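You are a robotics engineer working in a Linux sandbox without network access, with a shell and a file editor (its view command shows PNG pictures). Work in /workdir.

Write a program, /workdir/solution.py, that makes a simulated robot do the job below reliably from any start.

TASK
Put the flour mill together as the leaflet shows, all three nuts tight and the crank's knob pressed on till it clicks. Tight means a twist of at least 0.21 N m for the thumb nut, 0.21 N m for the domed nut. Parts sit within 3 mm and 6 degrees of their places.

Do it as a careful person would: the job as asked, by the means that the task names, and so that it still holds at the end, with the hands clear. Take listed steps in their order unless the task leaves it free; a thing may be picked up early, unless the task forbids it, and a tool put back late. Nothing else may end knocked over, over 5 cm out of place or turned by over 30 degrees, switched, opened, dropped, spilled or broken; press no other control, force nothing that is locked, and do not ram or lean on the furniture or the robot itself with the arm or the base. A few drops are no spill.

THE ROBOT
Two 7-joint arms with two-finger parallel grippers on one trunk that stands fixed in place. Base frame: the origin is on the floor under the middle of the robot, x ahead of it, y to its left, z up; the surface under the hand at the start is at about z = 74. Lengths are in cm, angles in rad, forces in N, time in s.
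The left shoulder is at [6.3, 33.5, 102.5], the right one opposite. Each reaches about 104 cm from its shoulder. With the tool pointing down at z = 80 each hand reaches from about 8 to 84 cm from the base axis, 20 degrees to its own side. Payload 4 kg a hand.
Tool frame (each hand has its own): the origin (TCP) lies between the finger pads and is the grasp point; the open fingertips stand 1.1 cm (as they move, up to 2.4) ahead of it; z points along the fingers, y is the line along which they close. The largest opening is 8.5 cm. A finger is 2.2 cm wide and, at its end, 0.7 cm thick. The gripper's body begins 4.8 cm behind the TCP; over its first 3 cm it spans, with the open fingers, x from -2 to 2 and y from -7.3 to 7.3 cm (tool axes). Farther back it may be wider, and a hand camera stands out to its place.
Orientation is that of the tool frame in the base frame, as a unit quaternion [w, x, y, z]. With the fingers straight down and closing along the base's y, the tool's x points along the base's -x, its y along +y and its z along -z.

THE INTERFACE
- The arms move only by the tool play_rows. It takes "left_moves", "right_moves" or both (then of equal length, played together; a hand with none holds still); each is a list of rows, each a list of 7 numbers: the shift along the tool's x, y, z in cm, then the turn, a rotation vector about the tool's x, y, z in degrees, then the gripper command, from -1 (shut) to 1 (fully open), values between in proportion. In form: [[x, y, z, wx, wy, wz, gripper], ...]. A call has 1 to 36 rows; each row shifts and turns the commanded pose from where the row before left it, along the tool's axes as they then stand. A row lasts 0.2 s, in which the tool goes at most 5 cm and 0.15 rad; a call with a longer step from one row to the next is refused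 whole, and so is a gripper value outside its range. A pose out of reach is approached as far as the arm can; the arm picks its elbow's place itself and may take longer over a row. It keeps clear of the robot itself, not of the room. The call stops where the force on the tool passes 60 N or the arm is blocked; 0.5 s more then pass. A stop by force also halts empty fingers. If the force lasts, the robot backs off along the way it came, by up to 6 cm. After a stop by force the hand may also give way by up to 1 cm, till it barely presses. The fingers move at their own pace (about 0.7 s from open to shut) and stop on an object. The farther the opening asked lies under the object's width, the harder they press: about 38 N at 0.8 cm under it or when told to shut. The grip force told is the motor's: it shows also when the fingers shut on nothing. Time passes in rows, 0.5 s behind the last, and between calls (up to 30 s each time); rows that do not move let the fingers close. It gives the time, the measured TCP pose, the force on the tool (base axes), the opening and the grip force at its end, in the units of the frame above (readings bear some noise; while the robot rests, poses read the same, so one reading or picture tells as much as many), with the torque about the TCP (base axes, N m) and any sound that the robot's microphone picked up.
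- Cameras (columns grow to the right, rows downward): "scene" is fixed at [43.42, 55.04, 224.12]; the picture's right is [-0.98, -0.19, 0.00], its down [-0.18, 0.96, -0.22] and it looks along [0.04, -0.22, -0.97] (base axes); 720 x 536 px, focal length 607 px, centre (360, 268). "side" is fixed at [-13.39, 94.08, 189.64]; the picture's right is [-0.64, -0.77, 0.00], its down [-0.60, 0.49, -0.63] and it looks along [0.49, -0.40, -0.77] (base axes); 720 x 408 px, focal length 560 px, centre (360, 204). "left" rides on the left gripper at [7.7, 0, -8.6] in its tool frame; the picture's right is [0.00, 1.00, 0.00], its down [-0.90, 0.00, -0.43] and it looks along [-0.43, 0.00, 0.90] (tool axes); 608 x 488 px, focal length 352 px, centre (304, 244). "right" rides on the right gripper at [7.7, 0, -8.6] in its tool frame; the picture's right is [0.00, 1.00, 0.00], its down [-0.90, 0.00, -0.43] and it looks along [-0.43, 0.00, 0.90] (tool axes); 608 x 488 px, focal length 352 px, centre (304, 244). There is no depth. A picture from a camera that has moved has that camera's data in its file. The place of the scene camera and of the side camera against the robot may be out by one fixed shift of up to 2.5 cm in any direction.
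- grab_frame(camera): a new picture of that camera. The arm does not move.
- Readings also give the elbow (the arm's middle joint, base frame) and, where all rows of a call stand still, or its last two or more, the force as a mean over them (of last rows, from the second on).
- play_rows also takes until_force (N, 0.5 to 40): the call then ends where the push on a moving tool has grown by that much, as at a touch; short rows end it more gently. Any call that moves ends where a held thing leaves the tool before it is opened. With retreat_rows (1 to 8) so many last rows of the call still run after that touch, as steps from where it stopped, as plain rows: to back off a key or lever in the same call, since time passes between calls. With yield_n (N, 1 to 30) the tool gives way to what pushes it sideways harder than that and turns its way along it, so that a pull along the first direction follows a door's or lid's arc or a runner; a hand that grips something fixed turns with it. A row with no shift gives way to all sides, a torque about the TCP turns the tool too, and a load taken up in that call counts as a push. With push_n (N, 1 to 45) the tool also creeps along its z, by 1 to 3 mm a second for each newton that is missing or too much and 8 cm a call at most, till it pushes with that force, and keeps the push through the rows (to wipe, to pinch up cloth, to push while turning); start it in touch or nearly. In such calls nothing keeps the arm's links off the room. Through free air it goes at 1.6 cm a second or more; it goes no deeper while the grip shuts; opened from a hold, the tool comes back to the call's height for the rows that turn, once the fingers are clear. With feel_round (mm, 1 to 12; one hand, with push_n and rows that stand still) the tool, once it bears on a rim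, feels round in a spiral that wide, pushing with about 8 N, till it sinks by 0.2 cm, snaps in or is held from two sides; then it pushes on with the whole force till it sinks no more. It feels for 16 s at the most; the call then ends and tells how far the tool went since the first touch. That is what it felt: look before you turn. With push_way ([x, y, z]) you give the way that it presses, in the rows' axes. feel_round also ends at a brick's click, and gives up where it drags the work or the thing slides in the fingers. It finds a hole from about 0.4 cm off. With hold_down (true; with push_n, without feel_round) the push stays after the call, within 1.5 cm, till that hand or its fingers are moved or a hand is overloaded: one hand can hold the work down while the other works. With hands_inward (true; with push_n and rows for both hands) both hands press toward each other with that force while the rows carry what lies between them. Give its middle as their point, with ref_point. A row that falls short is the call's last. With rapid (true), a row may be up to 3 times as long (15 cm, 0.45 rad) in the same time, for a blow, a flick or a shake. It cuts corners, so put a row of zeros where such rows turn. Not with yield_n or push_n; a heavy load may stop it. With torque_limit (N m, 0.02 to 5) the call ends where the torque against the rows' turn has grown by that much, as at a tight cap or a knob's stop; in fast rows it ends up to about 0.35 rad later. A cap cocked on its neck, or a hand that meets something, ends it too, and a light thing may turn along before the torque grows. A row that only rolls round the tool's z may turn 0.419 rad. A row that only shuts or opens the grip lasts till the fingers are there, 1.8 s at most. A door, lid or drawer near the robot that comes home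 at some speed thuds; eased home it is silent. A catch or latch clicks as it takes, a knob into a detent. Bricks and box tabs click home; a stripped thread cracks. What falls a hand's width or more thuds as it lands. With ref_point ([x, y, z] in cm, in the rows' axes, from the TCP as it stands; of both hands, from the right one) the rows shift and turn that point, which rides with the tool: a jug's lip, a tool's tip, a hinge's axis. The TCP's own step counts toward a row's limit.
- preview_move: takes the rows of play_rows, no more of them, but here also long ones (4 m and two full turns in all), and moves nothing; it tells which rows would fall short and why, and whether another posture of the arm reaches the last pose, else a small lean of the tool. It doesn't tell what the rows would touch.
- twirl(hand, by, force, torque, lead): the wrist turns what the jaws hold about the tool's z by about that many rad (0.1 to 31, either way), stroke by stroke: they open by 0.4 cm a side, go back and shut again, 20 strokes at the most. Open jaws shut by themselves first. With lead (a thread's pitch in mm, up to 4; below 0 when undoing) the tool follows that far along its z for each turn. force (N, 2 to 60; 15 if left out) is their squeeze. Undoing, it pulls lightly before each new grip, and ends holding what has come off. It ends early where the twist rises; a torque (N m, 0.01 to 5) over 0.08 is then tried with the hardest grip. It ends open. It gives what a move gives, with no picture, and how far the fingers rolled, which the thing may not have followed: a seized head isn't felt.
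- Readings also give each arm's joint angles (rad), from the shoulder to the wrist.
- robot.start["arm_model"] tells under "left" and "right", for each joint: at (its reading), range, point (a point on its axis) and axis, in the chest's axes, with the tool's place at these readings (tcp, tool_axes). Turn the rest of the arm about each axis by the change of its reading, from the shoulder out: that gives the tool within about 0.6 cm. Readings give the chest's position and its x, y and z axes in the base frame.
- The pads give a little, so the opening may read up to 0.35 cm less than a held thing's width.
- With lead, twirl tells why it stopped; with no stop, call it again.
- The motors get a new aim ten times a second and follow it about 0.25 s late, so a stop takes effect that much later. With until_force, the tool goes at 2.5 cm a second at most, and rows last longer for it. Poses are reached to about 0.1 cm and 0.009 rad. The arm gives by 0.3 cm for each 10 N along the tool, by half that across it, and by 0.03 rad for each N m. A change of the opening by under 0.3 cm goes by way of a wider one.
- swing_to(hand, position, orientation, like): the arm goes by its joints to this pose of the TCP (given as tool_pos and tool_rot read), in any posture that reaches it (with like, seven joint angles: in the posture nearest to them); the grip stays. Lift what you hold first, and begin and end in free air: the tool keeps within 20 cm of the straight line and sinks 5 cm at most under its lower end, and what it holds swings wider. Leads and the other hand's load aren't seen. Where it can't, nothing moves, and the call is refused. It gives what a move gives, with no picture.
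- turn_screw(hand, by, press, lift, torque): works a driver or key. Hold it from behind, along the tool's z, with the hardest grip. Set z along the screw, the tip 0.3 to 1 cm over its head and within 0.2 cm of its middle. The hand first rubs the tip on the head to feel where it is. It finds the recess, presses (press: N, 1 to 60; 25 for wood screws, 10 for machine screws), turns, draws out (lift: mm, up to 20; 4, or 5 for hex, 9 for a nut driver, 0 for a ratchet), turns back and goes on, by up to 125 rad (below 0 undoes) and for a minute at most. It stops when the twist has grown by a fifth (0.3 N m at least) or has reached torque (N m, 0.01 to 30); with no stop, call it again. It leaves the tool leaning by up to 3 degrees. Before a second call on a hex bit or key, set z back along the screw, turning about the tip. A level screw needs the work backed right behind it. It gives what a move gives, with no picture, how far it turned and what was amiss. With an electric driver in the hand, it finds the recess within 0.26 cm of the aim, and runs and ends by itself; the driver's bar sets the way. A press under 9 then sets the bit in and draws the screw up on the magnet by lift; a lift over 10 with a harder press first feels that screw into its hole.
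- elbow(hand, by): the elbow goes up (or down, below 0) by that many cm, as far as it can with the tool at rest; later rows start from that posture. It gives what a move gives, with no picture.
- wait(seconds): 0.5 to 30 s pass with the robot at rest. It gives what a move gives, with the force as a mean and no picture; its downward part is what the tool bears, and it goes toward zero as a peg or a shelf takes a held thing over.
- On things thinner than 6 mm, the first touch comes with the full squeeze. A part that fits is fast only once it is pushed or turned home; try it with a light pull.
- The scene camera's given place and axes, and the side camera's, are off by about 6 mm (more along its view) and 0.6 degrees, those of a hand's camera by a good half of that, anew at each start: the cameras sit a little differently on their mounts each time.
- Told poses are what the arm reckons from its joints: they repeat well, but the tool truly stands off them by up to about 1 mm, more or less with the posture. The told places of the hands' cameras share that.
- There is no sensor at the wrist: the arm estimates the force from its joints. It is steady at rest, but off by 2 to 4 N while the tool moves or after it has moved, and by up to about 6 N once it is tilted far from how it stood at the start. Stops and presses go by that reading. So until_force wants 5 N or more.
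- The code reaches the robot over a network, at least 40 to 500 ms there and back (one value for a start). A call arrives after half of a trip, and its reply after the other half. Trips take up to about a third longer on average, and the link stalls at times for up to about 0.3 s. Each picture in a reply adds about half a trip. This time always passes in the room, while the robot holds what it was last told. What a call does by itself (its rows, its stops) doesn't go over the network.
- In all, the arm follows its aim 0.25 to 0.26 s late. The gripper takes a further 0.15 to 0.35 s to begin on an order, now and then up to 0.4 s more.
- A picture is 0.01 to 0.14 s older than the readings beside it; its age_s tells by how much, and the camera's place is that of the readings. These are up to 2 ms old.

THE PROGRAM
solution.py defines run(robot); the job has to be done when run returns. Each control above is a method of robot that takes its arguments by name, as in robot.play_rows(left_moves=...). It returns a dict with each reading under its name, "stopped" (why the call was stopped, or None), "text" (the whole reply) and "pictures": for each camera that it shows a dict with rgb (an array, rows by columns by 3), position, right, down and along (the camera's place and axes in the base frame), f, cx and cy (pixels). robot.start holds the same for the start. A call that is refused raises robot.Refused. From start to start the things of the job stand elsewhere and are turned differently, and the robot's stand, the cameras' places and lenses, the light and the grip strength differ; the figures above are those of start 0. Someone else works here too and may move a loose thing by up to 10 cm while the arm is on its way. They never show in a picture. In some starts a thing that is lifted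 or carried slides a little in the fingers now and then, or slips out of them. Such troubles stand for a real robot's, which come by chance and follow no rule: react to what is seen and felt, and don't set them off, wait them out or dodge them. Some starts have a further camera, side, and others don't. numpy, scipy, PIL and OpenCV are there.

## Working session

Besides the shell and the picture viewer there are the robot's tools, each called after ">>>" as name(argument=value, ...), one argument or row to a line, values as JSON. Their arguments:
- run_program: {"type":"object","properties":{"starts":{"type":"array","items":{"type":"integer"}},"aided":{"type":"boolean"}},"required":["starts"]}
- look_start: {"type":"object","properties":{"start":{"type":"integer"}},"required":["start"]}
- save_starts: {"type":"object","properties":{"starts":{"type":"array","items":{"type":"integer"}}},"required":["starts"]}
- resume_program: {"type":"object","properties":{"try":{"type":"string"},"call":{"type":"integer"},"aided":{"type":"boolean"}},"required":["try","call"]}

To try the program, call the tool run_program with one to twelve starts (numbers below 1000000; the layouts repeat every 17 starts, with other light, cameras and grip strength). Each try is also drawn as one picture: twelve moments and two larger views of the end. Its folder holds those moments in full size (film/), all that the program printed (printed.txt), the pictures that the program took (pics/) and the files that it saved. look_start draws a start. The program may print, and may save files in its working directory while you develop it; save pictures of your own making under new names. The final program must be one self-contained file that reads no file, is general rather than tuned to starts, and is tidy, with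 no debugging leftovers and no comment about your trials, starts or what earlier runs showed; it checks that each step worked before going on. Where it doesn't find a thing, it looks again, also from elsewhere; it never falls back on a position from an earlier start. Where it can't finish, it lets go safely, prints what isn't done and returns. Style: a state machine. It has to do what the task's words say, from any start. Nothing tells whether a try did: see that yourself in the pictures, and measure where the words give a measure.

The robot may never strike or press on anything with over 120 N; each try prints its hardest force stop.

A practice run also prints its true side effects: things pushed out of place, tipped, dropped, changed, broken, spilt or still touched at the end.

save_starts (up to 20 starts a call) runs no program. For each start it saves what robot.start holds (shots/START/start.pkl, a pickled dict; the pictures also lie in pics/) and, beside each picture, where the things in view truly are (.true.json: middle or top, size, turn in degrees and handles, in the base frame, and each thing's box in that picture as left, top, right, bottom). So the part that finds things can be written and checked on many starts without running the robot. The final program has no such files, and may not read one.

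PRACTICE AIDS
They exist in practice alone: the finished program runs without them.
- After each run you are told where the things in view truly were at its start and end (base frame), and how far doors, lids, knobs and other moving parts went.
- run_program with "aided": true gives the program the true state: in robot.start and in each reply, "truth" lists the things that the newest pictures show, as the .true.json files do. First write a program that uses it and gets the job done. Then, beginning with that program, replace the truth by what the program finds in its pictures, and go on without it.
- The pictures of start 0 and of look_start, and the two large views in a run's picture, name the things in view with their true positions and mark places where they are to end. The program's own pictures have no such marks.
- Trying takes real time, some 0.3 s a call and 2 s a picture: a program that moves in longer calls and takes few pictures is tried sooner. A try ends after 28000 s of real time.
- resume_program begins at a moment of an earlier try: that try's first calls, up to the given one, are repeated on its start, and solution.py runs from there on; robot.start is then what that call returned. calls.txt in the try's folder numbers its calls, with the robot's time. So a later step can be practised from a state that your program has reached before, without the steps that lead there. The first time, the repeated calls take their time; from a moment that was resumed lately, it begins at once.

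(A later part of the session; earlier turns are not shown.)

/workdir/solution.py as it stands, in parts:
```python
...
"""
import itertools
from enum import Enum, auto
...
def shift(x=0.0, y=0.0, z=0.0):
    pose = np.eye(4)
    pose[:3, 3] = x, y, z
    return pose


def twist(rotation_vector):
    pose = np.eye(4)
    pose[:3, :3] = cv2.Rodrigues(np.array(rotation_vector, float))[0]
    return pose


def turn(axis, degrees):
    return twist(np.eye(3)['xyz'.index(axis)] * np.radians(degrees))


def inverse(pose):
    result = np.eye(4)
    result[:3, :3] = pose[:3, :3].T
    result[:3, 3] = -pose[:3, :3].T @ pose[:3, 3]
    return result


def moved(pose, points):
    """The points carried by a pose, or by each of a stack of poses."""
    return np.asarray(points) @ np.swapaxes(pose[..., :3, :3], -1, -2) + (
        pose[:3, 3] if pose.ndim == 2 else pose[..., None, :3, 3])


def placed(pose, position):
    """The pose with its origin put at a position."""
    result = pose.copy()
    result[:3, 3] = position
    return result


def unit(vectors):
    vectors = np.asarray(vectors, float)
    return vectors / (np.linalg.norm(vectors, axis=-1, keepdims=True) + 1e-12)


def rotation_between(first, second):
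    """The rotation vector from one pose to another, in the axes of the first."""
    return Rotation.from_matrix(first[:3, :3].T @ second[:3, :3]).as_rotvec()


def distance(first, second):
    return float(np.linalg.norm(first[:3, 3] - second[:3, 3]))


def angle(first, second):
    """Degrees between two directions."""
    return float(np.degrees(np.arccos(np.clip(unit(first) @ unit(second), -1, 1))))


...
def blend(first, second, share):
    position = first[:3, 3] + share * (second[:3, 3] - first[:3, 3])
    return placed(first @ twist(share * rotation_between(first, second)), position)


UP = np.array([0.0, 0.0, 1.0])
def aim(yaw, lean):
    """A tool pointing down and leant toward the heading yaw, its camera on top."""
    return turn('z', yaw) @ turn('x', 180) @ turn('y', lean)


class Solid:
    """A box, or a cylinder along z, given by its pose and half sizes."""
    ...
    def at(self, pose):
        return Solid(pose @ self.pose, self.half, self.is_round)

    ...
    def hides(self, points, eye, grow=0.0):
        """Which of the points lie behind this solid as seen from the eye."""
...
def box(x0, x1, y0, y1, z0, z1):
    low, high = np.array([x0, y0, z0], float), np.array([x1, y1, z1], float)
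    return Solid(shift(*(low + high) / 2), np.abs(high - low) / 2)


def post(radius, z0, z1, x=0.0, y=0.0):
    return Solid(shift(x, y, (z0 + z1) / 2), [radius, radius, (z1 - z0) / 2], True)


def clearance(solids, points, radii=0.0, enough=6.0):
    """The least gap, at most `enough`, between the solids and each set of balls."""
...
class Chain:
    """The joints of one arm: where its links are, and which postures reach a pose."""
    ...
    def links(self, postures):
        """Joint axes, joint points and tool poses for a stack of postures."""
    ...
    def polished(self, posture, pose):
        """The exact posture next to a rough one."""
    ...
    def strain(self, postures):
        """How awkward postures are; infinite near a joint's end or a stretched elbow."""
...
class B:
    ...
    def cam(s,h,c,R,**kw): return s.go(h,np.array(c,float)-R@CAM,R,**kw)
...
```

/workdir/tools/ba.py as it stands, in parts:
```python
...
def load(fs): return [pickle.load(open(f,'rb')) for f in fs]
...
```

```bash
cd /workdir; cat > src/30_shapes.py <<'E'


# ---------------------------------------------------------------- shapes and their outlines

def spaced(length, step):
    """Shares along an edge that keep off its ends."""
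    count = max(2, int(round(length / step)))
    return (np.arange(count)[:, None] + 0.5) / count


class Block:
    """A box-shaped piece of a shape."""

    def __init__(self, *bounds):
        self.solids = [box(*bounds)]
        self.low, self.high = np.sort(np.reshape(bounds, (3, 2)), axis=1).T.astype(float)

    def depth(self, points):
        return np.minimum(points - self.low, self.high - points).min(-1)

    def edges(self, step):
        for corner in itertools.product(*zip(self.low, self.high)):
            for axis, length in enumerate(self.high - corner):
                if length > 0:
                    points = corner + spaced(length, step) * length * np.eye(3)[axis]
                    yield points, np.tile(np.eye(3)[axis], (len(points), 1))

    def horizons(self, eye, step):
        return []


class Lathe:
    """A round piece of a shape, given as (height, radius) pairs from the bottom up."""

    def __init__(self, *profile, pose=np.eye(4)):
        self.heights, self.radii = np.array(profile, float).T
        self.pose, self.back = pose, inverse(pose)
        self.walls = [(*low, *high) for low, high in zip(profile, profile[1:]) if high[0] > low[0]]
        self.solids = []
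        for z0, r0, z1, r1 in self.walls:
            cuts = np.linspace((z0, r0), (z1, r1), 2 + int(abs(r1 - r0) / 0.7))
            self.solids += [post(max(a[1], b[1]), a[0], b[0]).at(pose) for a, b in zip(cuts, cuts[1:])]

    def depth(self, points):
        x, y, z = np.moveaxis(moved(self.back, points), -1, 0)
        return np.minimum(np.interp(z, self.heights, self.radii) - np.hypot(x, y),
                          np.minimum(z - self.heights[0], self.heights[-1] - z))

    def edges(self, step):
        for height, radius in zip(self.heights, self.radii):
            angles = 2 * np.pi * spaced(max(2 * np.pi * radius, 16 * step), step)[:, 0]
            cos, sin = np.cos(angles), np.sin(angles)
            yield (moved(self.pose, np.c_[radius * cos, radius * sin, height + 0 * cos]),
                   np.c_[-sin, cos, 0 * cos] @ self.pose[:3, :3].T)

    def horizons(self, eye, step):
        """The lines along which the walls curve out of sight."""
        x, y, z = moved(self.back, eye)
        for z0, r0, z1, r1 in self.walls:
            cosine = (r0 + (z - z0) * (r1 - r0) / (z1 - z0)) / (np.hypot(x, y) + 1e-9)
            if abs(cosine) < 1 and np.hypot(z1 - z0, r1 - r0) > 0.3:
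                for side in np.arctan2(y, x) + np.arccos(cosine) * np.array([-1, 1]):
                    out = np.array([np.cos(side), np.sin(side), 0])
                    low, high = moved(self.pose, [r0 * out + z0 * UP, r1 * out + z1 * UP])
                    seen = np.linalg.norm(np.cross(high - low, unit(eye - low)))
                    points = low + spaced(seen, step) * (high - low)
                    yield points, np.tile(unit(high - low), (len(points), 1))


class Shape:
    """Pieces less holes; tells which edges show from a given eye point."""

    def __init__(self, pieces, holes=(), step=0.2):
        self.pieces, self.holes, self.step = pieces, holes, step
        self.solids = [solid for piece in pieces for solid in piece.solids]
        edges = [edge for piece in [*pieces, *holes] for edge in piece.edges(step)]
        points, tangents = (np.vstack(each) for each in zip(*edges))
        first = unit(np.cross(tangents, [0.31, 0.53, 0.79]))
        second = np.cross(tangents, first)
        filled = np.mean([self.inside(points + 0.05 * (np.cos(a) * first + np.sin(a) * second))
                          for a in np.arange(24) * np.pi / 12], 0)
        keep = (filled > 0.05) & (filled < 0.95)
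        self.points, self.tangents = points[keep], tangents[keep]
        self.sharp = np.abs(filled[keep] - 0.5) > 0.15
        self.low, self.high = self.points.min(0), self.points.max(0)
        self.centre, self.size = (self.low + self.high) / 2, float(np.linalg.norm(self.high - self.low))
        self.march = np.r_[0.12, np.arange(0.3, min(self.size, 14), 0.27)]

    def inside(self, points, margin=0.0):
        result = np.any([piece.depth(points) > margin for piece in self.pieces], 0)
        for hole in self.holes:
            result &= hole.depth(points) < -margin
        return result

    def outline(self, eye):
        """Points and tangents of the edges that the eye sees."""
        edges = [(self.points, self.tangents)]
        edges += [edge for piece in self.pieces for edge in piece.horizons(eye, self.step)]
        points, tangents = (np.vstack(each) for each in zip(*edges))
        rays = unit(eye - points)
        shown = ~self.inside(points - 0.2 * rays, 0.005)
        shown[:len(self.sharp)] |= self.sharp
        shown &= ~self.inside(points + self.march[:, None, None] * rays, 0.01).any(0)
        shown &= np.abs((rays * tangents).sum(1)) < 0.97
        return points[shown], tangents[shown]


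class Wire:
    """Straight edges that always show."""

    def __init__(self, lines, step):
        edges = [(a + spaced(np.linalg.norm(b - a), step) * (b - a), unit(b - a))
                 for a, b in np.array(lines, float)]
        self.points = np.vstack([points for points, _ in edges])
        self.tangents = np.vstack([np.tile(tangent, (len(points), 1)) for points, tangent in edges])

    def outline(self, eye):
        return self.points, self.tangents
E
cat > src/40_vision.py <<'E'


# ---------------------------------------------------------------- pictures and fitting

def sample(image, pixels, border=cv2.BORDER_REPLICATE):
    """Bilinear samples of an image on a two-dimensional array of (column, row)."""
    return cv2.remap(image, pixels.astype(np.float32), None, cv2.INTER_LINEAR, borderMode=border)


class View:
    """A picture with the pose of its camera, and the solids of the hand that blocks part of it."""

    def __init__(self, picture, correction=np.eye(4)):
        axes = np.stack([picture['right'], picture['down'], picture['along']], 1)
        self.told = shift(*picture['position'])
        self.told[:3, :3] = Rotation.from_matrix(axes).as_matrix()
        self.pose = self.told @ correction
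        self.rgb, self.focal = picture['rgb'], picture['f']
        self.middle = np.array([picture['cx'], picture['cy']]) - 0.5
        self.limits = np.array(self.rgb.shape[1::-1]) - 1
        self.blockers = []

    @property
    def eye(self):
        return self.pose[:3, 3]

    @cached_property
    def image(self):
        """The picture with its dark tones spread and its grain smoothed."""
        return cv2.GaussianBlur(100 * np.log(self.rgb.astype(np.float32) + 40), (0, 0), 0.7)

    @cached_property
    def grain(self):
        """Per pixel, the doubled direction across a crisp edge, of length 0 to 1."""
        def tensor(image):
            dx, dy = (cv2.Sobel(image, cv2.CV_32F, i, 1 - i, scale=1 / 8) for i in (1, 0))
            return (dx * dx - dy * dy).sum(2), 2 * (dx * dy).sum(2), (dx * dx + dy * dy).sum(2)

        cos, sin, power = tensor(self.image)
        crisp = np.sqrt(power) - 0.8 * np.sqrt(tensor(cv2.GaussianBlur(self.image, (0, 0), 3.5))[2])
        crisp = np.maximum(crisp, 0) ** 2
        weight = crisp / (crisp + 1.0) / (power + 1e-6)
        return np.dstack([cos * weight, sin * weight]).astype(np.float32)

    def pixels(self, in_camera):
        return self.middle + self.focal * in_camera[..., :2] / np.maximum(in_camera[..., 2:], 0.1)

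    def project(self, points):
        return self.pixels((points - self.eye) @ self.pose[:3, :3])

    def covers(self, pixels):
        return np.all((pixels > 3) & (pixels < self.limits - 3), -1)

    def shows(self, points, solids=()):
        """Which of the points lie in the picture and behind none of the solids."""
        shown = self.covers(self.project(points))
        for solid in [*self.blockers, *solids]:
            shown &= ~solid.hides(points, self.eye)
        return shown

    def trace(self, shape, pose, solids=()):
        """The shown outline of a shape at a pose: its own points, their pixels and normals."""
        points, tangents = shape.outline(moved(inverse(pose), self.eye))
        world = moved(pose, points)
        pixels = self.project(world)
        shown = self.covers(pixels) if solids is None else self.shows(world, solids)
        along = unit(self.project(moved(pose, points + 0.01 * tangents)) - pixels)
        return points[shown], pixels[shown], (along[:, ::-1] * [1, -1])[shown]

    def edges_near(self, pixels, normals, reach, rising=False):
        """For each pixel, the offset along its normal to the likeliest edge, and a trust of 0 to 1."""
        steps = np.arange(-reach - 1.5, reach + 1.6, 0.5)
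        lines = pixels[:, None] + steps[:, None] * normals[:, None]
        aside = (normals[:, ::-1] * [1, -1])[:, None]
        profile = sum(sample(self.image, lines + k * aside) for k in (-1.3, 0, 1.3)) / 3
        slope = profile[:, 2:] - profile[:, :-2]
        slope = np.maximum(slope.sum(2), 0) if rising else np.linalg.norm(slope, axis=2)
        before, here, after, steps = slope[:, :-2], slope[:, 1:-1], slope[:, 2:], steps[2:-2]
        peaks = np.where((here >= before) & (here > after), here, 0)
        best = (peaks / (peaks + 8) * np.exp(-0.5 * (steps / reach) ** 2)).argmax(1)
        rows = np.arange(len(best))
        before, here, after, peak = (each[rows, best] for each in (before, here, after, peaks))
        offsets = steps[best] + np.clip(0.25 * (after - before) / (2 * here - before - after + 1e-6), -0.3, 0.3)
        grain = sample(self.grain, (pixels + offsets[:, None] * normals)[None])[0]
        return offsets, np.maximum((grain * doubled(normals)).sum(1), 0) ** 2 * (peak > 0)


def doubled(normals):
    return np.c_[normals[:, 0] ** 2 - normals[:, 1] ** 2, 2 * normals[:, 0] * normals[:, 1]]


def adjust(sightings, poses_of, spreads, reaches, start=None):
    """Finds the parameters that lay outlines on the edges in pictures.

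    A sighting is (view, shape, solids in the way); poses_of(parameters) gives a pose for each.
    Returns the parameters and, for each sighting, its outline points and how well each is borne out.
    """
    spreads = np.array(spreads, float)
    scaled = np.zeros(len(spreads)) if start is None else start / spreads

    def measure(reach):
        found = []
        for (view, shape, solids), pose in zip(sightings, poses_of(scaled * spreads)):
            points, pixels, normals = view.trace(shape, pose, solids)
            offsets, trust = (view.edges_near(pixels, normals, reach, solids is None)
                              if len(points) else (np.zeros(0), np.zeros(0)))
            found.append((points, pixels + offsets[:, None] * normals, normals, trust, offsets))
        return found

    def misses(values, found):
        return np.concatenate([((view.project(moved(pose, points)) - edges) * normals).sum(1)
                               for (view, _, _), pose, (points, edges, normals, _, _)
                               in zip(sightings, poses_of(values * spreads), found)])

    for reach in reaches:
        found = measure(reach)
        trust = np.concatenate([each[3] for each in found])
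        miss = misses(scaled, found)
        slopes = np.array([misses(scaled + step, found) - miss for step in 1e-3 * np.eye(len(scaled))]) / 1e-3
        change = np.zeros(len(scaled))
        for tolerance in np.array([0.7, 0.45, 0.3, 0.3]) * reach:
            weighted = slopes * 0.5 * trust / (1 + ((miss + change @ slopes) / tolerance) ** 2) ** 2
            change = -np.linalg.solve(weighted @ slopes.T + np.eye(len(scaled)), weighted @ miss + scaled)
        scaled = scaled + change
    return scaled * spreads, [(points, np.sqrt(trust) * np.exp(-0.5 * (offsets / 1.2) ** 2))
                              for points, _, _, trust, offsets in measure(2)]


def nudged(pose, pivot, values):
    """The pose shifted along and turned about the axes of the pivot."""
    return pivot @ shift(*values[:3]) @ twist(np.radians(values[3:])) @ inverse(pivot) @ pose


def fit(views, shape, pose, spreads, solids=(), reaches=(6, 4, 2.5, 2), axes=np.eye(4)):
    """Refines the pose of a shape; returns it with the share of its outline that was seen."""
    pivot = placed(axes, moved(pose, shape.centre))
    values, support = adjust([(view, shape, solids) for view in views],
                             lambda values: [nudged(pose, pivot, values)] * len(views), spreads, reaches)
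    support = np.concatenate([each for _, each in support])
    return nudged(pose, pivot, values), float(support.sum() / max(len(support), 30))
E
sed -i 's/^import itertools/import itertools\nfrom enum import Enum, auto\nfrom functools import cached_property/; 0,/^from enum import Enum, auto$/{//!b}' src/00_head.py
cat > src/00_head.py <<'E'
"""Assembles the flour mill in the order of its leaflet.

Lengths are in cm, forces in N, and angles in degrees except for joints and rotation vectors.
Poses are 4 x 4 matrices in the robot's base frame.
"""
import itertools
from enum import Enum, auto
from functools import cached_property

import cv2
import numpy as np
from scipy.spatial.transform import Rotation


class Setback(Exception):
    """A step did not go as planned."""
E
cat > src/50_hand.py <<'E'


# ---------------------------------------------------------------- the hands

WIDEST = 8.5
ARM_RADIUS = 5.0
CAMERA_MOUNT = shift(7.7, 0, -8.6) @ turn('y', -25.51) @ turn('z', 90)
ROBOT_SOLIDS = [box(-15, 16, -52, 52, 0, 76), post(4, 74, 230, -9), post(5.5, 74, 96, 6, 33), post(5.5, 74, 96, 6, -33)]


def tip_reach(opening):
    """How far the fingertips stand ahead of the TCP."""
    return float(np.sqrt(5.715 ** 2 - (opening / 2 - 0.49) ** 2) - 3.27)


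def finger_joints(opening):
    """The (y, z) of a finger's linkage: inner pivot, inner hinge, outer hinge, outer bend."""
    hinge = np.array([opening / 2 + 0.78, tip_reach(opening) - 4.45])
    swing = np.arcsin(3.76 / 5.715) - np.arcsin((opening / 2 - 0.49) / 5.715) - 0.12
    bend = np.array([3.06, -8.3]) + 3.17 * np.array([np.cos(swing), np.sin(swing)])
    return np.array([1.27, -7.7]), hinge, hinge + [1.75, -0.65], bend


def hand_balls(opening):
    """Balls that fill the hand, as rows of x, y, z and radius in the tool frame; the pads come first."""
    half, tip = opening / 2, tip_reach(opening)
    pivot, hinge, outer, bend = finger_joints(opening)
    side = [(x, half + 0.35, tip - back, 0.35) for x in (-0.75, 0, 0.75) for back in (0.38, 1.1, 1.9, 2.7, 3.4)]
    side += [(0, half + 0.75, tip - back, 0.7) for back in (1.9, 2.8, 3.7)]
    side += [(x, *spot, 0.65) for x in (-1.35, 0, 1.35) for spot in np.linspace(hinge, pivot, 5)[:4]]
    side += [(x, *spot, 0.8) for x in (-0.6, 0.6) for spot in np.linspace(outer, bend, 4)]
    side += [(x, 0.9, -5.8, 1.0) for x in (-1, 1)]
    side += [(0, 2, -8, 2), (-4.3, 0.9, -9.5, 1.5), (6.3, 3.2, -14.7, 2.1)]
    balls = [(x, sign * y, z, radius) for x, y, z, radius in side for sign in (1, -1)]
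    balls += [(2.6, 0, -9.8, 1.4), (5.5, 0, -11.2, 1.1), (8.2, 0, -10.0, 1.9), (6.3, 0, -14.7, 2.1)]
    return np.array(balls + [(0, 0, z, 4.3) for z in (-12, -16, -21, -26, -31)])


def hand_solids(opening):
    """Boxes round what the hand's own camera sees of it, in the tool frame."""
    half, tip = opening / 2, tip_reach(opening)
    pivot, hinge, outer, _ = finger_joints(opening)
    solids = [box(-2, 2, -1.7, 1.7, -8, -4.75)]
    for sign in (1, -1):
        solids += [box(-1.2, 1.2, sign * (half - 0.08), sign * (half + 0.85), tip - 3.85, tip + 0.08),
                   box(-0.8, 0.8, sign * half, sign * (half + 1.5), tip - 4.5, tip - 0.6)]
        for a, b, width in ((pivot, hinge, 2.0), (outer, hinge, 1.4)):
            lean = np.degrees(np.arctan2(sign * (a[0] - b[0]), b[1] - a[1]))
            pose = shift(0, sign * (a[0] + b[0]) / 2, (a[1] + b[1]) / 2) @ turn('x', lean)
            solids.append(Solid(pose, [width, 0.7, np.linalg.norm(b - a) / 2 + 0.65]))
    return solids


def quaternion(pose):
    return np.roll(Rotation.from_matrix(pose[:3, :3]).as_quat(), 1).tolist()


class Link:
    """The line to the robot; keeps the newest readings."""

    def __init__(self, robot):
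        self.robot, self.readings = robot, robot.start

    def call(self, control, **arguments):
        try:
            reply = getattr(self.robot, control)(**arguments)
        except self.robot.Refused as refusal:
            raise Setback(f'{control} was refused: {refusal}') from refusal
        if 'time_s' in reply:
            self.readings = reply
        return reply


class Hand:
    """One arm with its gripper and camera.

    Its poses are reckoned from the camera's told place, so that they agree with what the camera measures.
    """

    def __init__(self, link, name):
        self.link, self.name = link, name
        self.chain = Chain(link.robot.start['arm_model'][name], np.array(link.readings['chest position']))
        self.correction = np.eye(4)
        self.offset = np.zeros(3)
        self.command = self.pose
        self.opening = WIDEST
        self.load = np.zeros((0, 4))

    def read(self, what):
        return np.array(self.link.readings[f'{self.name}_{what}'], float)

    @property
    def pose(self):
        pose = shift(*(self.read('tool_pos') + self.offset))
        pose[:3, :3] = Rotation.from_quat(np.roll(self.read('tool_rot'), -1)).as_matrix()
        return pose

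    @property
    def width(self):
        return float(self.read('gripper_width'))

    def look(self):
        view = View(self.link.call('grab_frame', camera=self.name)['pictures'][self.name], self.correction)
        view.tool = view.told @ inverse(CAMERA_MOUNT)
        view.blockers = [solid.at(view.tool) for solid in hand_solids(self.width)]
        change = view.tool[:3, 3] - self.pose[:3, 3]
        self.offset, self.command = self.offset + change, shift(*change) @ self.command
        return view

    def solids(self):
        """The arm and hand as obstacles for the other arm."""
        _, points, tool = (value[0] for value in self.chain.links(self.read('joint angles')[None]))
        solids = [box(-5.5, 10, -4.6, 4.6, -17, -8).at(tool), box(-2, 2, -7.3, 7.3, -9, -2.5).at(tool)]
        solids += [solid.at(tool) for solid in hand_solids(self.width)]
        for a, b in ((1, 3), (3, 5), (5, 6)):
            along = points[b] - points[a]
            pose = placed(twist(unit(np.cross(UP, along)) * np.radians(angle(UP, along))), points[a])
            solids.append(post(ARM_RADIUS, -4, np.linalg.norm(along) + 4).at(pose))
        return solids

    def follow(self, poses, **options):
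        """Plays one row for each pose; tells whether the call was stopped."""
        for first in range(0, len(poses), 36):
            chunk = [self.command] + list(poses[first:first + 36])
            rows = [[*(inverse(a) @ b)[:3, 3].tolist(), *np.degrees(rotation_between(a, b)).tolist(),
                     2 * self.opening / WIDEST - 1] for a, b in zip(chunk, chunk[1:])]
            if self.link.call('play_rows', **{f'{self.name}_moves': rows}, **options)['stopped']:
                way = [blend(a, b, share) for a, b in zip(chunk, chunk[1:]) for share in np.linspace(0, 1, 12)]
                here = self.pose
                self.command = min(way, key=lambda pose: distance(pose, here))
                self.resync()
                return True
            self.command = chunk[-1]
        return False

    def resync(self):
        """Takes the measured pose as the commanded one if they lie apart; tells whether they agreed."""
        agreed = (distance(self.pose, self.command) < 0.4
                  and np.linalg.norm(rotation_between(self.pose, self.command)) < 0.025)
        if not agreed:
            self.command = self.pose
        return agreed

    def slide(self, target, step=2.5, **options):
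        """Moves in a straight line, in touch with something or not; tells whether it was stopped."""
        turning = np.linalg.norm(rotation_between(self.command, target))
        count = 1 + int(max(distance(self.command, target) / step, turning / 0.13))
        shares = np.arange(1, count + 1) / count
        if step > 1 and distance(self.command, target) + 20 * turning > 1:
            shares = np.r_[shares[:-1], 1 - 0.3 / count, 1]
        return self.follow([blend(self.command, target, share) for share in shares], **options)

    def move(self, target, step=2.5, **options):
        """Moves in a straight line through free air."""
        stopped = self.slide(target, step, **options)
        if not stopped and not self.resync() and distance(self.pose, target) < 1.5:
            stopped = self.slide(target, step, **options)
        if stopped or not self.resync() or distance(self.pose, target) > 0.5:
            raise Setback(f'the {self.name} hand was held up')

    def settle(self, target):
        """Trims the last fraction of a millimetre off a move."""
        for _ in range(2):
            error = target[:3, 3] - self.pose[:3, 3]
            if np.linalg.norm(error) > 0.06:
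                self.follow([shift(*0.8 * error) @ self.command] * 2)

    def grip(self, opening):
        self.opening = float(np.clip(opening, 0, WIDEST))
        self.follow([self.command] * 2)

    def gaps(self, postures, solids):
        """For each posture, the room round the arm, the hand and its load."""
        arm, tool = self.chain.balls(postures)
        balls = np.vstack([hand_balls(max(self.width, self.opening)), self.load])
        centres = moved(tool, balls[:, :3])
        upper_arm = np.concatenate([arm[:, :4], np.tile(self.chain.shoulder, (len(arm), 1, 1))], 1)
        own = np.linalg.norm(centres[:, :, None] - upper_arm[:, None], axis=3).min(2) - balls[:, 3] - ARM_RADIUS
        return np.min([clearance(solids, arm, ARM_RADIUS), own.min(1) - 1,
                       clearance(solids + ROBOT_SOLIDS, centres, balls[:, 3])], 0)

    def reach(self, paths, solids):
        """For paths of tool poses, [path, step], the cost of the best posture and that posture."""
        count, steps = paths.shape[:2]
        postures = self.chain.postures(paths.reshape(-1, 4, 4)).reshape(count, steps, -1, 7)
        cost = self.chain.strain(postures).max(1)
        cost[np.abs(np.diff(postures, axis=1)).max((1, 3), initial=0) > 1.3] = np.inf
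        cost += 0.25 * np.abs(postures[:, 0] - self.read('joint angles')).max(-1)
        costs, best = np.full(count, np.inf), np.zeros((count, 7))
        for choice in np.argsort(cost, 1).T[:12]:
            todo = np.flatnonzero(np.isinf(costs) & np.isfinite(cost[np.arange(count), choice]))
            if len(todo):
                arm = self.chain.balls(postures[todo, :, choice[todo]].reshape(-1, 7))[0][:, :11]
                todo = todo[clearance(solids, arm.reshape(len(todo), -1, 3), ARM_RADIUS) > 3]
                costs[todo], best[todo] = cost[todo, choice[todo]], postures[todo, 0, choice[todo]]
        return costs, best

    def route(self, goal, solids):
        """Postures to swing through, without touching anything, to a goal posture."""
        start = self.read('joint angles')
        need = min(2.0, self.gaps(np.array([start, goal]), solids).min() - 0.2)

        def is_clear(a, b):
            return self.gaps(np.linspace(a, b, 3 + int(np.abs(b - a).max() / 0.04)), solids).min() > need

        def raised(posture, height):
            pose = self.chain.links(posture[None])[2][0]
            return self.chain.polished(posture, shift(z=max(height - pose[2, 3], 0)) @ pose)

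        routes = [[]]
        for height in (94, 104, 112):
            first, last = raised(start, height), raised(goal, height)
            routes += [[last], [first], [first, last]]
        random = np.random.default_rng(0)
        for height in (0, 106) * 40:
            first, last = raised(start, height), raised(goal, height)
            routes.append([first, (first + last) / 2 + random.normal(0, 0.35, 7), last])
        for route in routes:
            stops = [start, *route, goal]
            if (all(np.all((stop > self.chain.low) & (stop < self.chain.high)) for stop in route)
                    and all(is_clear(a, b) for a, b in zip(stops, stops[1:]))):
                return [stop for a, b in zip(stops, stops[1:]) if np.abs(b - a).max() > 0.002
                        for stop in self.legs(a, b)]
        raise Setback(f'the {self.name} arm has no clear way')

    def legs(self, start, goal):
        """Splits a swing until the tool keeps near the straight line in each leg."""
        way = self.chain.links(np.linspace(start, goal, 9))[2][:, :3, 3]
        if np.linalg.norm(way - np.linspace(way[0], way[-1], 9), axis=1).max() < 4.5:
            return [goal]
        return self.legs(start, (start + goal) / 2) + self.legs((start + goal) / 2, goal)

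    def travel(self, target, solids, posture=None):
        """Swings the arm to a tool pose, round the solids."""
        if posture is None:
            (cost,), (posture,) = self.reach(target[None, None], solids)
            if np.isinf(cost):
                raise Setback(f'the {self.name} arm does not reach')
        stops = self.route(self.chain.polished(posture, target), solids)
        for index, stop in enumerate(stops, 1):
            pose = target if index == len(stops) else self.chain.links(stop[None])[2][0]
            self.link.call('swing_to', hand=self.name, position=(pose[:3, 3] - self.offset).tolist(),
                           orientation=quaternion(pose), like=stop.tolist())
            self.command = pose
            if not self.resync() and distance(self.pose, pose) > 1:
                raise Setback(f'the {self.name} arm was held up')
E
cat > src/35_kit.py <<'E'


# ---------------------------------------------------------------- the kit and the room
# Measured in the mill's frame: the origin lies on the floor under the spindle, the drawers open toward -x.

TABLE, BOARD, DECK = 74.0, 75.2, 82.2
ROOM = [box(-23.8, 28, -60, 60, 60, TABLE), box(27.5, 60, -150, 150, 0, 250), box(-30, 28, -150, -61, 0, 90.5),
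        box(-20, 28, -150, -64, 0, 95), box(-130, -50, 29, 100, 0, 162), box(-130, 28, 88, 150, 0, 250),
        box(0, 12, 16.5, 60, 0, 33).at(shift(8.3, 0, TABLE) @ turn('y', 16)), box(8.5, 28, 16.8, 60, 70, 75)]
E
cat > exp/dbg.py <<'E'

import pickle, time
np.set_printoptions(suppress=True,precision=3,linewidth=170)
_N=[0]
def keep(view,tag,**extra):
    _N[0]+=1
    pickle.dump(dict(png=cv2.imencode('.png',view.rgb)[1],told=view.told,pose=view.pose,focal=view.focal,middle=view.middle,tag=tag,**extra),open(f'v{_N[0]:03d}_{tag}.pkl','wb'))
def truth_mill(robot):
    t=robot.start['truth']; t=t['things'] if isinstance(t,dict) else t
    s=[x for x in t if x['name']=='spindle'][0]['centre']; return shift(s[0]-2.6,s[1]+17.2)
E
cat > exp/e4.py <<'E'
def run(robot):
    link=Link(robot); H={n:Hand(link,n) for n in('left','right')}; mill=truth_mill(robot)
    fixed=[s.at(mill) for s in ROOM+[box(-24,28,-60,60,74,84),box(-3,5,-34,10,74,97)]]
    def solids(h): return fixed+H['left' if h=='right' else 'right'].solids()
    def shot(h,target,height,cands,tag):
        hand=H[h]; P=[]
        for yaw,lean in cands:
            R=aim(yaw,lean); cam=R@CAMERA_MOUNT; al=cam[:3,2]
            P.append(placed(cam,moved(mill,target)+al*height/al[2])@inverse(CAMERA_MOUNT))
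        P=np.array(P); c,q=hand.reach(P[:,None],solids(h)); b=hand_balls(8.5)
        c[clearance(solids(h),moved(P,b[:,:3]),b[:,3])<1.5]=np.inf
        k=c.argmin()
        if np.isinf(c[k]): print(tag,'unreachable'); return
        try: hand.travel(P[k],solids(h),q[k])
        except Setback as e: print(tag,e); return
        v=hand.look(); keep(v,h[0]+tag,mill=mill,width=hand.width)
        print(h,tag,cands[k],round(c[k],2),link.readings['time_s'],hand.offset,[v for k,v in link.readings.items() if 'hardest' in k])
    def park(h):
        s=1 if h=='left' else -1
        H[h].travel(shift(35,s*33+s*(28 if s>0 else 5),112)@aim(0,0),solids(h))
    park('left')
    for h in('right','left'):
        y0=45 if h=='right' else 0
        for i,(yaw,lean) in enumerate([(150,0),(80,-5),(0,25),(-80,-5),(0,50)]):
            shot(h,[-2,0,82],29 ,[(y0+yaw+d,lean) for d in(-20,-10,0,10,20)]+([(y0+yaw+d,lean) for d in(-60,-40,40,60)] if lean>0 else []),f'cal{i}')
        pts=[(12,-2),(12,-22),(8,-42),(-12,-42),(-12,-22),(-14,-2)] if h=='right' else [(-14,12),(-12,30),(-12,47),(-2,47),(-2,28),(12,6)]
        for i,(x,y) in enumerate(pts):
            shot(h,[x,y,75],35 if y<20 else 30,[(yaw,l) for yaw in range(-180,180,30) for l in(15,25)],f'sur{i}')
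        park(h)
    pickle.dump(robot.grab_frame(camera='scene'),open('scene.pkl','wb'))
E
cat src/[0-5]* exp/dbg.py exp/e4.py > solution.py
```

```text
(no output)
```

>>> run_program(
  starts=[0,2],
  aided=true,
)

```text
start 0: the program ran to its end; ended at 112 s after 57 calls; force stops 0; side effects: none; picture: runs/005_start0/film.png
truly, at the start (base frame, cm): flour drawer middle [58.6, 39.7, 76.9], turned -90.0 degrees; flour drawer middle [58.6, 48.9, 76.9], turned -90.0 degrees; bronze bearing middle [45.0, 13.2, 76.4], turned 59.0 degrees; spindle middle [61.0, 5.3, 84.8], turned -90.0 degrees; lower millstone middle [51.3, 67.0, 75.9], turned 48.0 degrees; feed worm middle [44.7, 68.9, 75.5], turned 130.0 degrees; upper millstone middle [62.1, 65.2, 76.0], turned 32.0 degrees; stone case middle [44.5, 51.5, 77.9], turned -90.0 degrees; hopper middle [44.5, 40.5, 78.7], turned -90.0 degrees; black pillar middle [61.0, -2.0, 81.1], turned -90.0 degrees; black pillar middle [61.0, -8.8, 81.1], turned -90.0 degrees; bridge bar middle [41.7, -5.5, 76.5], turned -90.0 degrees; white bush middle [63.7, -19.0, 76.7], turned -157.0 degrees; crank middle [48.2, 0.6, 77.8], turned -90.0 degrees; thumb nut middle [50.9, -25.2, 74.7], turned 114.0 degrees; thumb nut middle [38.4, 16.1, 75.9], turned 0.0 degrees
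truly, at the end (base frame, cm): flour drawer middle [58.6, 39.7, 76.9], turned -90.0 degrees; flour drawer middle [58.6, 48.9, 76.9], turned -90.0 degrees; bronze bearing middle [45.0, 13.2, 76.4], turned 59.0 degrees; spindle middle [61.0, 5.3, 84.8], turned -90.0 degrees; lower millstone middle [51.3, 67.0, 75.9], turned 48.0 degrees; feed worm middle [44.7, 68.9, 75.5], turned 130.0 degrees; upper millstone middle [62.1, 65.2, 76.0], turned 32.0 degrees; stone case middle [44.5, 51.5, 77.9], turned -90.0 degrees; hopper middle [44.5, 40.5, 78.7], turned -90.0 degrees; black pillar middle [61.0, -2.0, 81.1], turned -90.0 degrees; black pillar middle [61.0, -8.8, 81.1], turned -90.0 degrees; bridge bar middle [41.7, -5.5, 76.5], turned -90.0 degrees; white bush middle [63.7, -19.0, 76.7], turned -157.0 degrees; crank middle [48.2, 0.6, 77.8], turned -90.0 degrees; thumb nut middle [50.9, -25.2, 74.7], turned 114.0 degrees; thumb nut middle [38.4, 16.1, 75.9], turned 0.0 degrees
cal0 unreachable
cal1 unreachable
right cal2 (85, 25) 0.39 15.5 [-0.016  0.049 -0.083] []
cal3 unreachable
right cal4 (25, 50) 0.44 24.3 [ 0.014  0.028 -0.143] []
sur0 unreachable
right sur1 (0, 25) 0.35 29.3 [ 0.066  0.067 -0.061] []
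right sur2 (-30, 25) 0.15 32.7 [ 0.023  0.09  -0.034] []
right sur3 (-60, 25) 0.31 37.3 [ 0.023  0.093 -0.043] []
right sur4 (-30, 25) 0.16 39.6 [ 0.046  0.043 -0.059] []
right sur5 (0, 25) 0.16 42.1 [ 0.026  0.055 -0.023] []
left cal0 (130, 0) 0.79 64.9 [0.063 0.    0.048] []
left cal1 (100, -5) 0.17 68.0 [ 0.048 -0.003  0.056] []
left cal2 (60, 25) 0.14 70.9 [0.038 0.023 0.064] []
left cal3 (-90, -5) 0.73 81.4 [0.026 0.039 0.082] []
left cal4 (-60, 50) 0.28 87.8 [0.066 0.039 0.029] []
left sur0 (-90, 25) 0.15 90.8 [0.045 0.047 0.066] []
left sur1 (-90, 15) 0.05 92.8 [0.03  0.028 0.063] []
left sur2 (-60, 15) 0.08 94.8 [-0.044 -0.091  0.059] []
left sur3 (-60, 15) 0.09 97.2 [0.045 0.054 0.108] []
left sur4 (-90, 15) 0.1 99.4 [0.067 0.04  0.094] []
left sur5 (-60, 15) 0.25 106.2 [0.012 0.072 0.037] []

start 2: the program ran to its end; ended at 108 s after 53 calls; force stops 0; side effects: none; picture: runs/005_start2/film.png
truly, at the start (base frame, cm): flour drawer middle [48.6, 49.7, 76.9], turned -90.0 degrees; flour drawer middle [48.6, 58.9, 76.9], turned -90.0 degrees; bronze bearing middle [33.1, -8.8, 76.4], turned -64.0 degrees; spindle middle [51.0, 15.3, 84.8], turned -90.0 degrees; lower millstone middle [50.7, 78.2, 75.6], turned 146.0 degrees; feed worm middle [29.7, 43.2, 76.7], turned 156.0 degrees; upper millstone middle [28.9, 74.5, 76.0], turned 108.0 degrees; stone case middle [37.9, 75.9, 77.9], turned 153.0 degrees; hopper middle [34.5, 50.5, 78.7], turned -90.0 degrees; black pillar middle [51.0, 8.0, 81.1], turned -90.0 degrees; black pillar middle [51.0, 1.2, 81.1], turned -90.0 degrees; bridge bar middle [31.7, 4.5, 76.5], turned -90.0 degrees; white bush middle [60.8, -7.0, 75.3], turned 95.0 degrees; crank middle [28.6, 24.3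, 77.0], turned -95.0 degrees; thumb nut middle [38.0, 11.4, 75.9], turned -147.0 degrees; thumb nut middle [57.5, 18.9, 74.7], turned 170.0 degrees
truly, at the end (base frame, cm): flour drawer middle [48.6, 49.7, 76.9], turned -90.0 degrees; flour drawer middle [48.6, 58.9, 76.9], turned -90.0 degrees; bronze bearing middle [33.1, -8.8, 76.4], turned -64.0 degrees; spindle middle [51.0, 15.3, 84.8], turned -90.0 degrees; lower millstone middle [50.7, 78.2, 75.6], turned 146.0 degrees; feed worm middle [29.7, 43.2, 76.7], turned 156.0 degrees; upper millstone middle [28.9, 74.5, 76.0], turned 108.0 degrees; stone case middle [37.9, 75.9, 77.9], turned 153.0 degrees; hopper middle [34.5, 50.5, 78.7], turned -90.0 degrees; black pillar middle [51.0, 8.0, 81.1], turned -90.0 degrees; black pillar middle [51.0, 1.2, 81.1], turned -90.0 degrees; bridge bar middle [31.7, 4.5, 76.5], turned -90.0 degrees; white bush middle [60.8, -7.0, 75.3], turned 95.0 degrees; crank middle [28.6, 24.3, 77.0], turned -95.0 degrees; thumb nut middle [38.0, 11.4, 75.9], turned -147.0 degrees; thumb nut middle [57.5, 18.9, 74.7], turned 170.0 degrees
cal0 unreachable
cal1 unreachable
right cal2 (85, 25) 0.46 16.1 [ 0.068 -0.073 -0.072] []
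cal3 unreachable
right cal4 (35, 50) 0.42 24.7 [ 0.094 -0.066 -0.063] []
sur0 unreachable
right sur1 (0, 25) 0.29 29.0 [ 0.065 -0.082 -0.081] []
right sur2 (-30, 25) 0.18 32.6 [ 0.077 -0.039 -0.068] []
right sur3 (-60, 25) 0.47 36.9 [ 0.097 -0.045 -0.064] []
right sur4 (-30, 25) 0.18 39.0 [ 0.056 -0.05  -0.064] []
right sur5 (30, 25) 0.37 42.7 [ 0.005 -0.057 -0.137] []
left cal0 (130, 0) 1.12 63.5 [ 0.069 -0.069  0.076] []
left cal1 (80, -5) 0.25 67.7 [ 0.018 -0.098  0.085] []
left cal2 (60, 25) 0.48 70.5 [ 0.069 -0.022  0.058] []
left cal3 (-60, -5) 0.63 79.8 [ 0.03  -0.036  0.12 ] []
left cal4 (-60, 50) 0.4 86.4 [ 0.03  -0.058  0.09 ] []
left sur0 (-90, 25) 0.13 89.0 [ 0.028 -0.047  0.076] []
left sur1 (-90, 15) 0.06 90.7 [ 0.047 -0.043 -0.007] []
left sur2 (-60, 15) 0.12 93.1 [ 0.038 -0.075  0.038] []
left sur3 (-30, 25) 0.11 95.5 [ 0.007 -0.003  0.116] []
left sur4 (-60, 25) 0.09 97.6 [ 0.052 -0.013  0.116] []
left sur5 (-90, 25) 0.14 102.7 [ 0.028 -0.067  0.075] []
```

```bash
cd /workdir
cat > tools/off.py <<'E'
import glob,pickle,sys,re,json
for f in sorted(glob.glob('/workdir/src/*.py')): exec(compile(open(f).read(),f,'exec'))
np.set_printoptions(suppress=True,precision=3,linewidth=170)
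def lv(f):
    d=pickle.load(open(f,'rb')); T=d['told']
    v=View(dict(right=T[:3,0],down=T[:3,1],along=T[:3,2],position=T[:3,3],rgb=cv2.imdecode(d['png'],1),f=d['focal'],cx=d['middle'][0]+.5,cy=d['middle'][1]+.5))
    v.pose=d['pose']; v.d=d; v.tool=T@inverse(CAMERA_MOUNT); v.file=f
    if 'width' in d: v.blockers=[s.at(v.tool) for s in hand_solids(d['width'])]
    return v
def overlay(v,items,size=600,pad=15,box=None,dots=True):
    P=[v.trace(s,p,sol)[1] for s,p,sol in items]; P=np.vstack(P) if P else np.zeros((0,2))
    if box is None:
        if len(P): c=(P.min(0)+P.max(0))/2; r=(P.max(0)-P.min(0)).max()/2+pad
        else: c=np.array([304,244]); r=304
    else: c=np.array(box[:2]); r=box[2]
    k=size/2/r; A=np.array([[k,0,size/2-k*c[0]],[0,k,size/2-k*c[1]]])
    im=cv2.warpAffine(v.rgb,A,(size,size),flags=cv2.INTER_CUBIC)
    if dots:
      for p in P: cv2.circle(im,tuple(np.round((A@[*p,1])*8).astype(int)),8 if size>=400 else 5,(0,120,255),-1,cv2.LINE_AA,3)
    return im
def label(im,t): cv2.putText(im,t,(3,13),0,.42,(0,0,0),3,cv2.LINE_AA); cv2.putText(im,t,(3,13),0,.42,(0,255,255),1,cv2.LINE_AA); return im
def show(ims,cols=3,out='/workdir/v/a.png'):
    ims=list(ims); ims+=[ims[0]*0]*(-len(ims)%cols)
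    cv2.imwrite(out,np.vstack([np.hstack(ims[i:i+cols]) for i in range(0,len(ims),cols)])[...,::-1])
def truth(s):
    T={}
    for f in glob.glob(f'/workdir/shots/{s%17}/pics/*.true.json'):
        for t in json.load(open(f))['things']: T[(t['name'],tuple(t['centre']))]=t
    return list(T.values())
E
cat >> src/35_kit.py <<'E'
ROD_Y, ROD_TOP, SLOT_Y, PLINTH = 7.55, 96.7, 4.75, 76.2
MILL = Shape(
    [Block(-6.6, 6.6, -10, 10, 79.9, DECK), Block(-6.2, 6.2, -9.6, 9.6, PLINTH, 79.9),
     Block(-8.8, 6.6, -10, 10, BOARD, PLINTH), Block(-21.85, 7.15, -44, 44, TABLE, BOARD),
     Block(0.4, 4.8, -19.4, -15, BOARD, 77.1)]
    + [Lathe((DECK, 0.4), (ROD_TOP, 0.4), pose=shift(y=y)) for y in (ROD_Y, -ROD_Y)],
    [Lathe((80, 1.0), (DECK, 1.0))] + [Block(-6.2, 4, y - 2.9, y + 2.9, PLINTH, 79.9) for y in (SLOT_Y, -SLOT_Y)],
    step=0.7)
E
cat > tools/cal1.py <<'E'
from off import *
FL=np.array([[1.1,-4.982,-2.441,1.1,-4.986,.381],[1,-5.016,.943,1,-4.358,.973],[.64,-4.255,.993,-.507,-4.255,.947],[-.96,-4.255,.384,-.891,-4.255,-2.639],[1.95,-2.993,-4.938,1.95,-2.352,-5.724],[.9,-6.55,-3.439,.9,-6.029,-3.259],[.75,-5.621,-2.263,.75,-5.621,-1.204],[1.45,-1.422,-5.136,1.45,-.776,-5.132],[1.45,-.667,-5.146,1.45,-.088,-5.296]]).reshape(-1,2,3)
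def cal(V,mill,M=MILL,x0=None):
    hs=[0 if v.d['tag'][0]=='l' else 1 for v in V]
    def poses(x):
        m=shift(x[12],x[13])@mill@turn('z',x[14]); C=[inverse(shift(*x[6*h:6*h+3])@twist(np.radians(x[6*h+3:6*h+6]))) for h in(0,1)]
        return [v.pose@C[h]@inverse(v.told)@m for v,h in zip(V,hs)]
    x,s=adjust([(v,M,()) for v in V],poses,[.3,.3,.5,.4,.4,.4]*2+[1,1,.5],(10,7,5,3,2,2) if x0 is None else (2,),x0)
    return x,s,poses(x)
if __name__=='__main__':
  for r in('runs/005_start2','runs/005_start0'):
    V=[lv(f) for f in sorted(glob.glob(r+'/v*.pkl'))]
    x,s,P=cal(V,V[0].d['mill']); print(x,np.mean(np.concatenate([b for a,b in s])))
  show([overlay(V[i],[(MILL,P[i],())],800,box=(*V[i].project(moved(P[i],[0,0,81])),190)) for i in(0,6,9,10)],2)
E
time python3 tools/cal1.py
```

```text
[ 0.169 -0.206 -0.176  0.122 -0.259  0.297 -0.567 -0.267 -0.815  0.013  0.161 -0.109  0.049 -0.143 -0.002] 0.5989398486586116
[ 0.003  0.248  0.665  0.161  0.12  -0.435  0.26  -0.265 -0.72  -0.533 -0.14  -0.221  0.123 -0.055 -0.028] 0.5916348676610135
real	0m10.428s
user	0m10.212s
sys	0m0.404s
```

View /workdir/v/a.png

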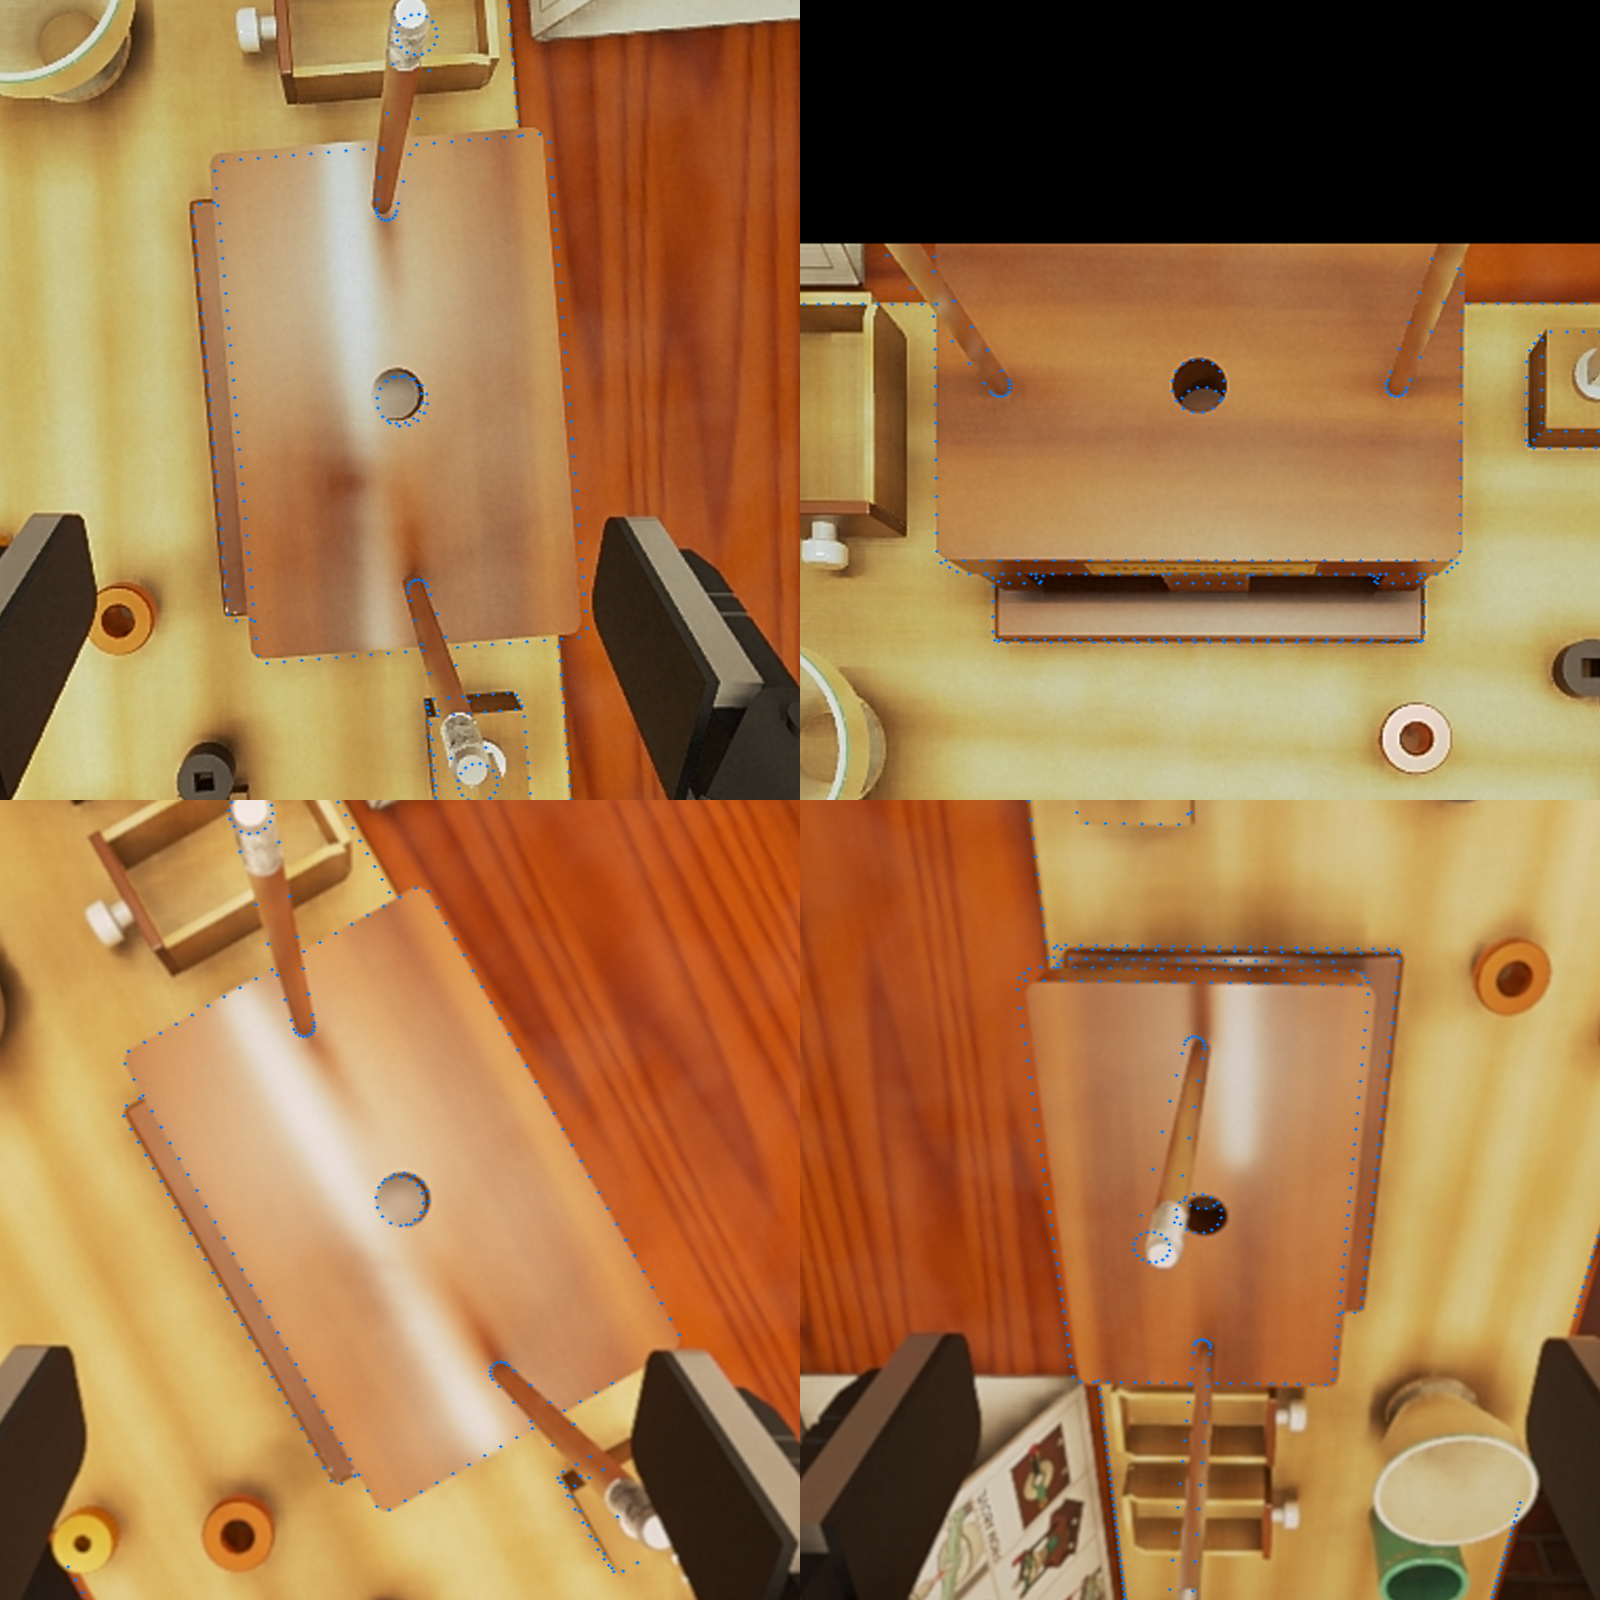

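```bash
cd /workdir; python3 - <<'E'
s=open('exp/e4.py').read()
a=s.index("    park('left')\n"); 
s=s[:a]+'''    park('left')
    ring=lambda ls:[(yaw,l) for yaw in range(-180,180,30) for l in ls]
    near=lambda yaw,ls:[(yaw+d,l) for d in(-20,-10,0,10,20) for l in ls]
    for h,L in (('right',[((-2,0,82),29,near(60,[25]),'cal0'),((0,-4,78),26,near(-45,[-5,5]),'cal1'),((-3,-20,76),33,near(130,[0,10]),'cal2'),((-2,-8,78),32,near(20,[50]),'cal3')]+[((x,y,75),35,ring((15,25,35)),f'sur{i}') for i,(x,y) in enumerate([(14,-12),(14,-28),(8,-44),(-12,-44),(-12,-24),(-14,-4)])]),
                ('left',[((-2,0,82),29,near(y,[l]),f'cal{i}') for i,(y,l) in enumerate([(110,-5),(40,25),(-40,50),(-90,-5)])]+[((x,y,75),35 if y<20 else 30,ring((15,25)),f'sur{i}') for i,(x,y) in enumerate([(12,6),(-14,12),(-12,30),(-12,47),(-2,47),(-2,28)])])):
        for t,z,c,tag in L: shot(h,t,z,c,tag)
        park(h)
'''
s=s.replace("        print(h,tag,cands[k]","        if any('hardest' in k for k in link.readings): print(h,tag,cands[k]")
open('exp/e4.py','w').write(s)
E
cat src/[0-5]* exp/dbg.py exp/e4.py > solution.py
```

```text
(no output)
```

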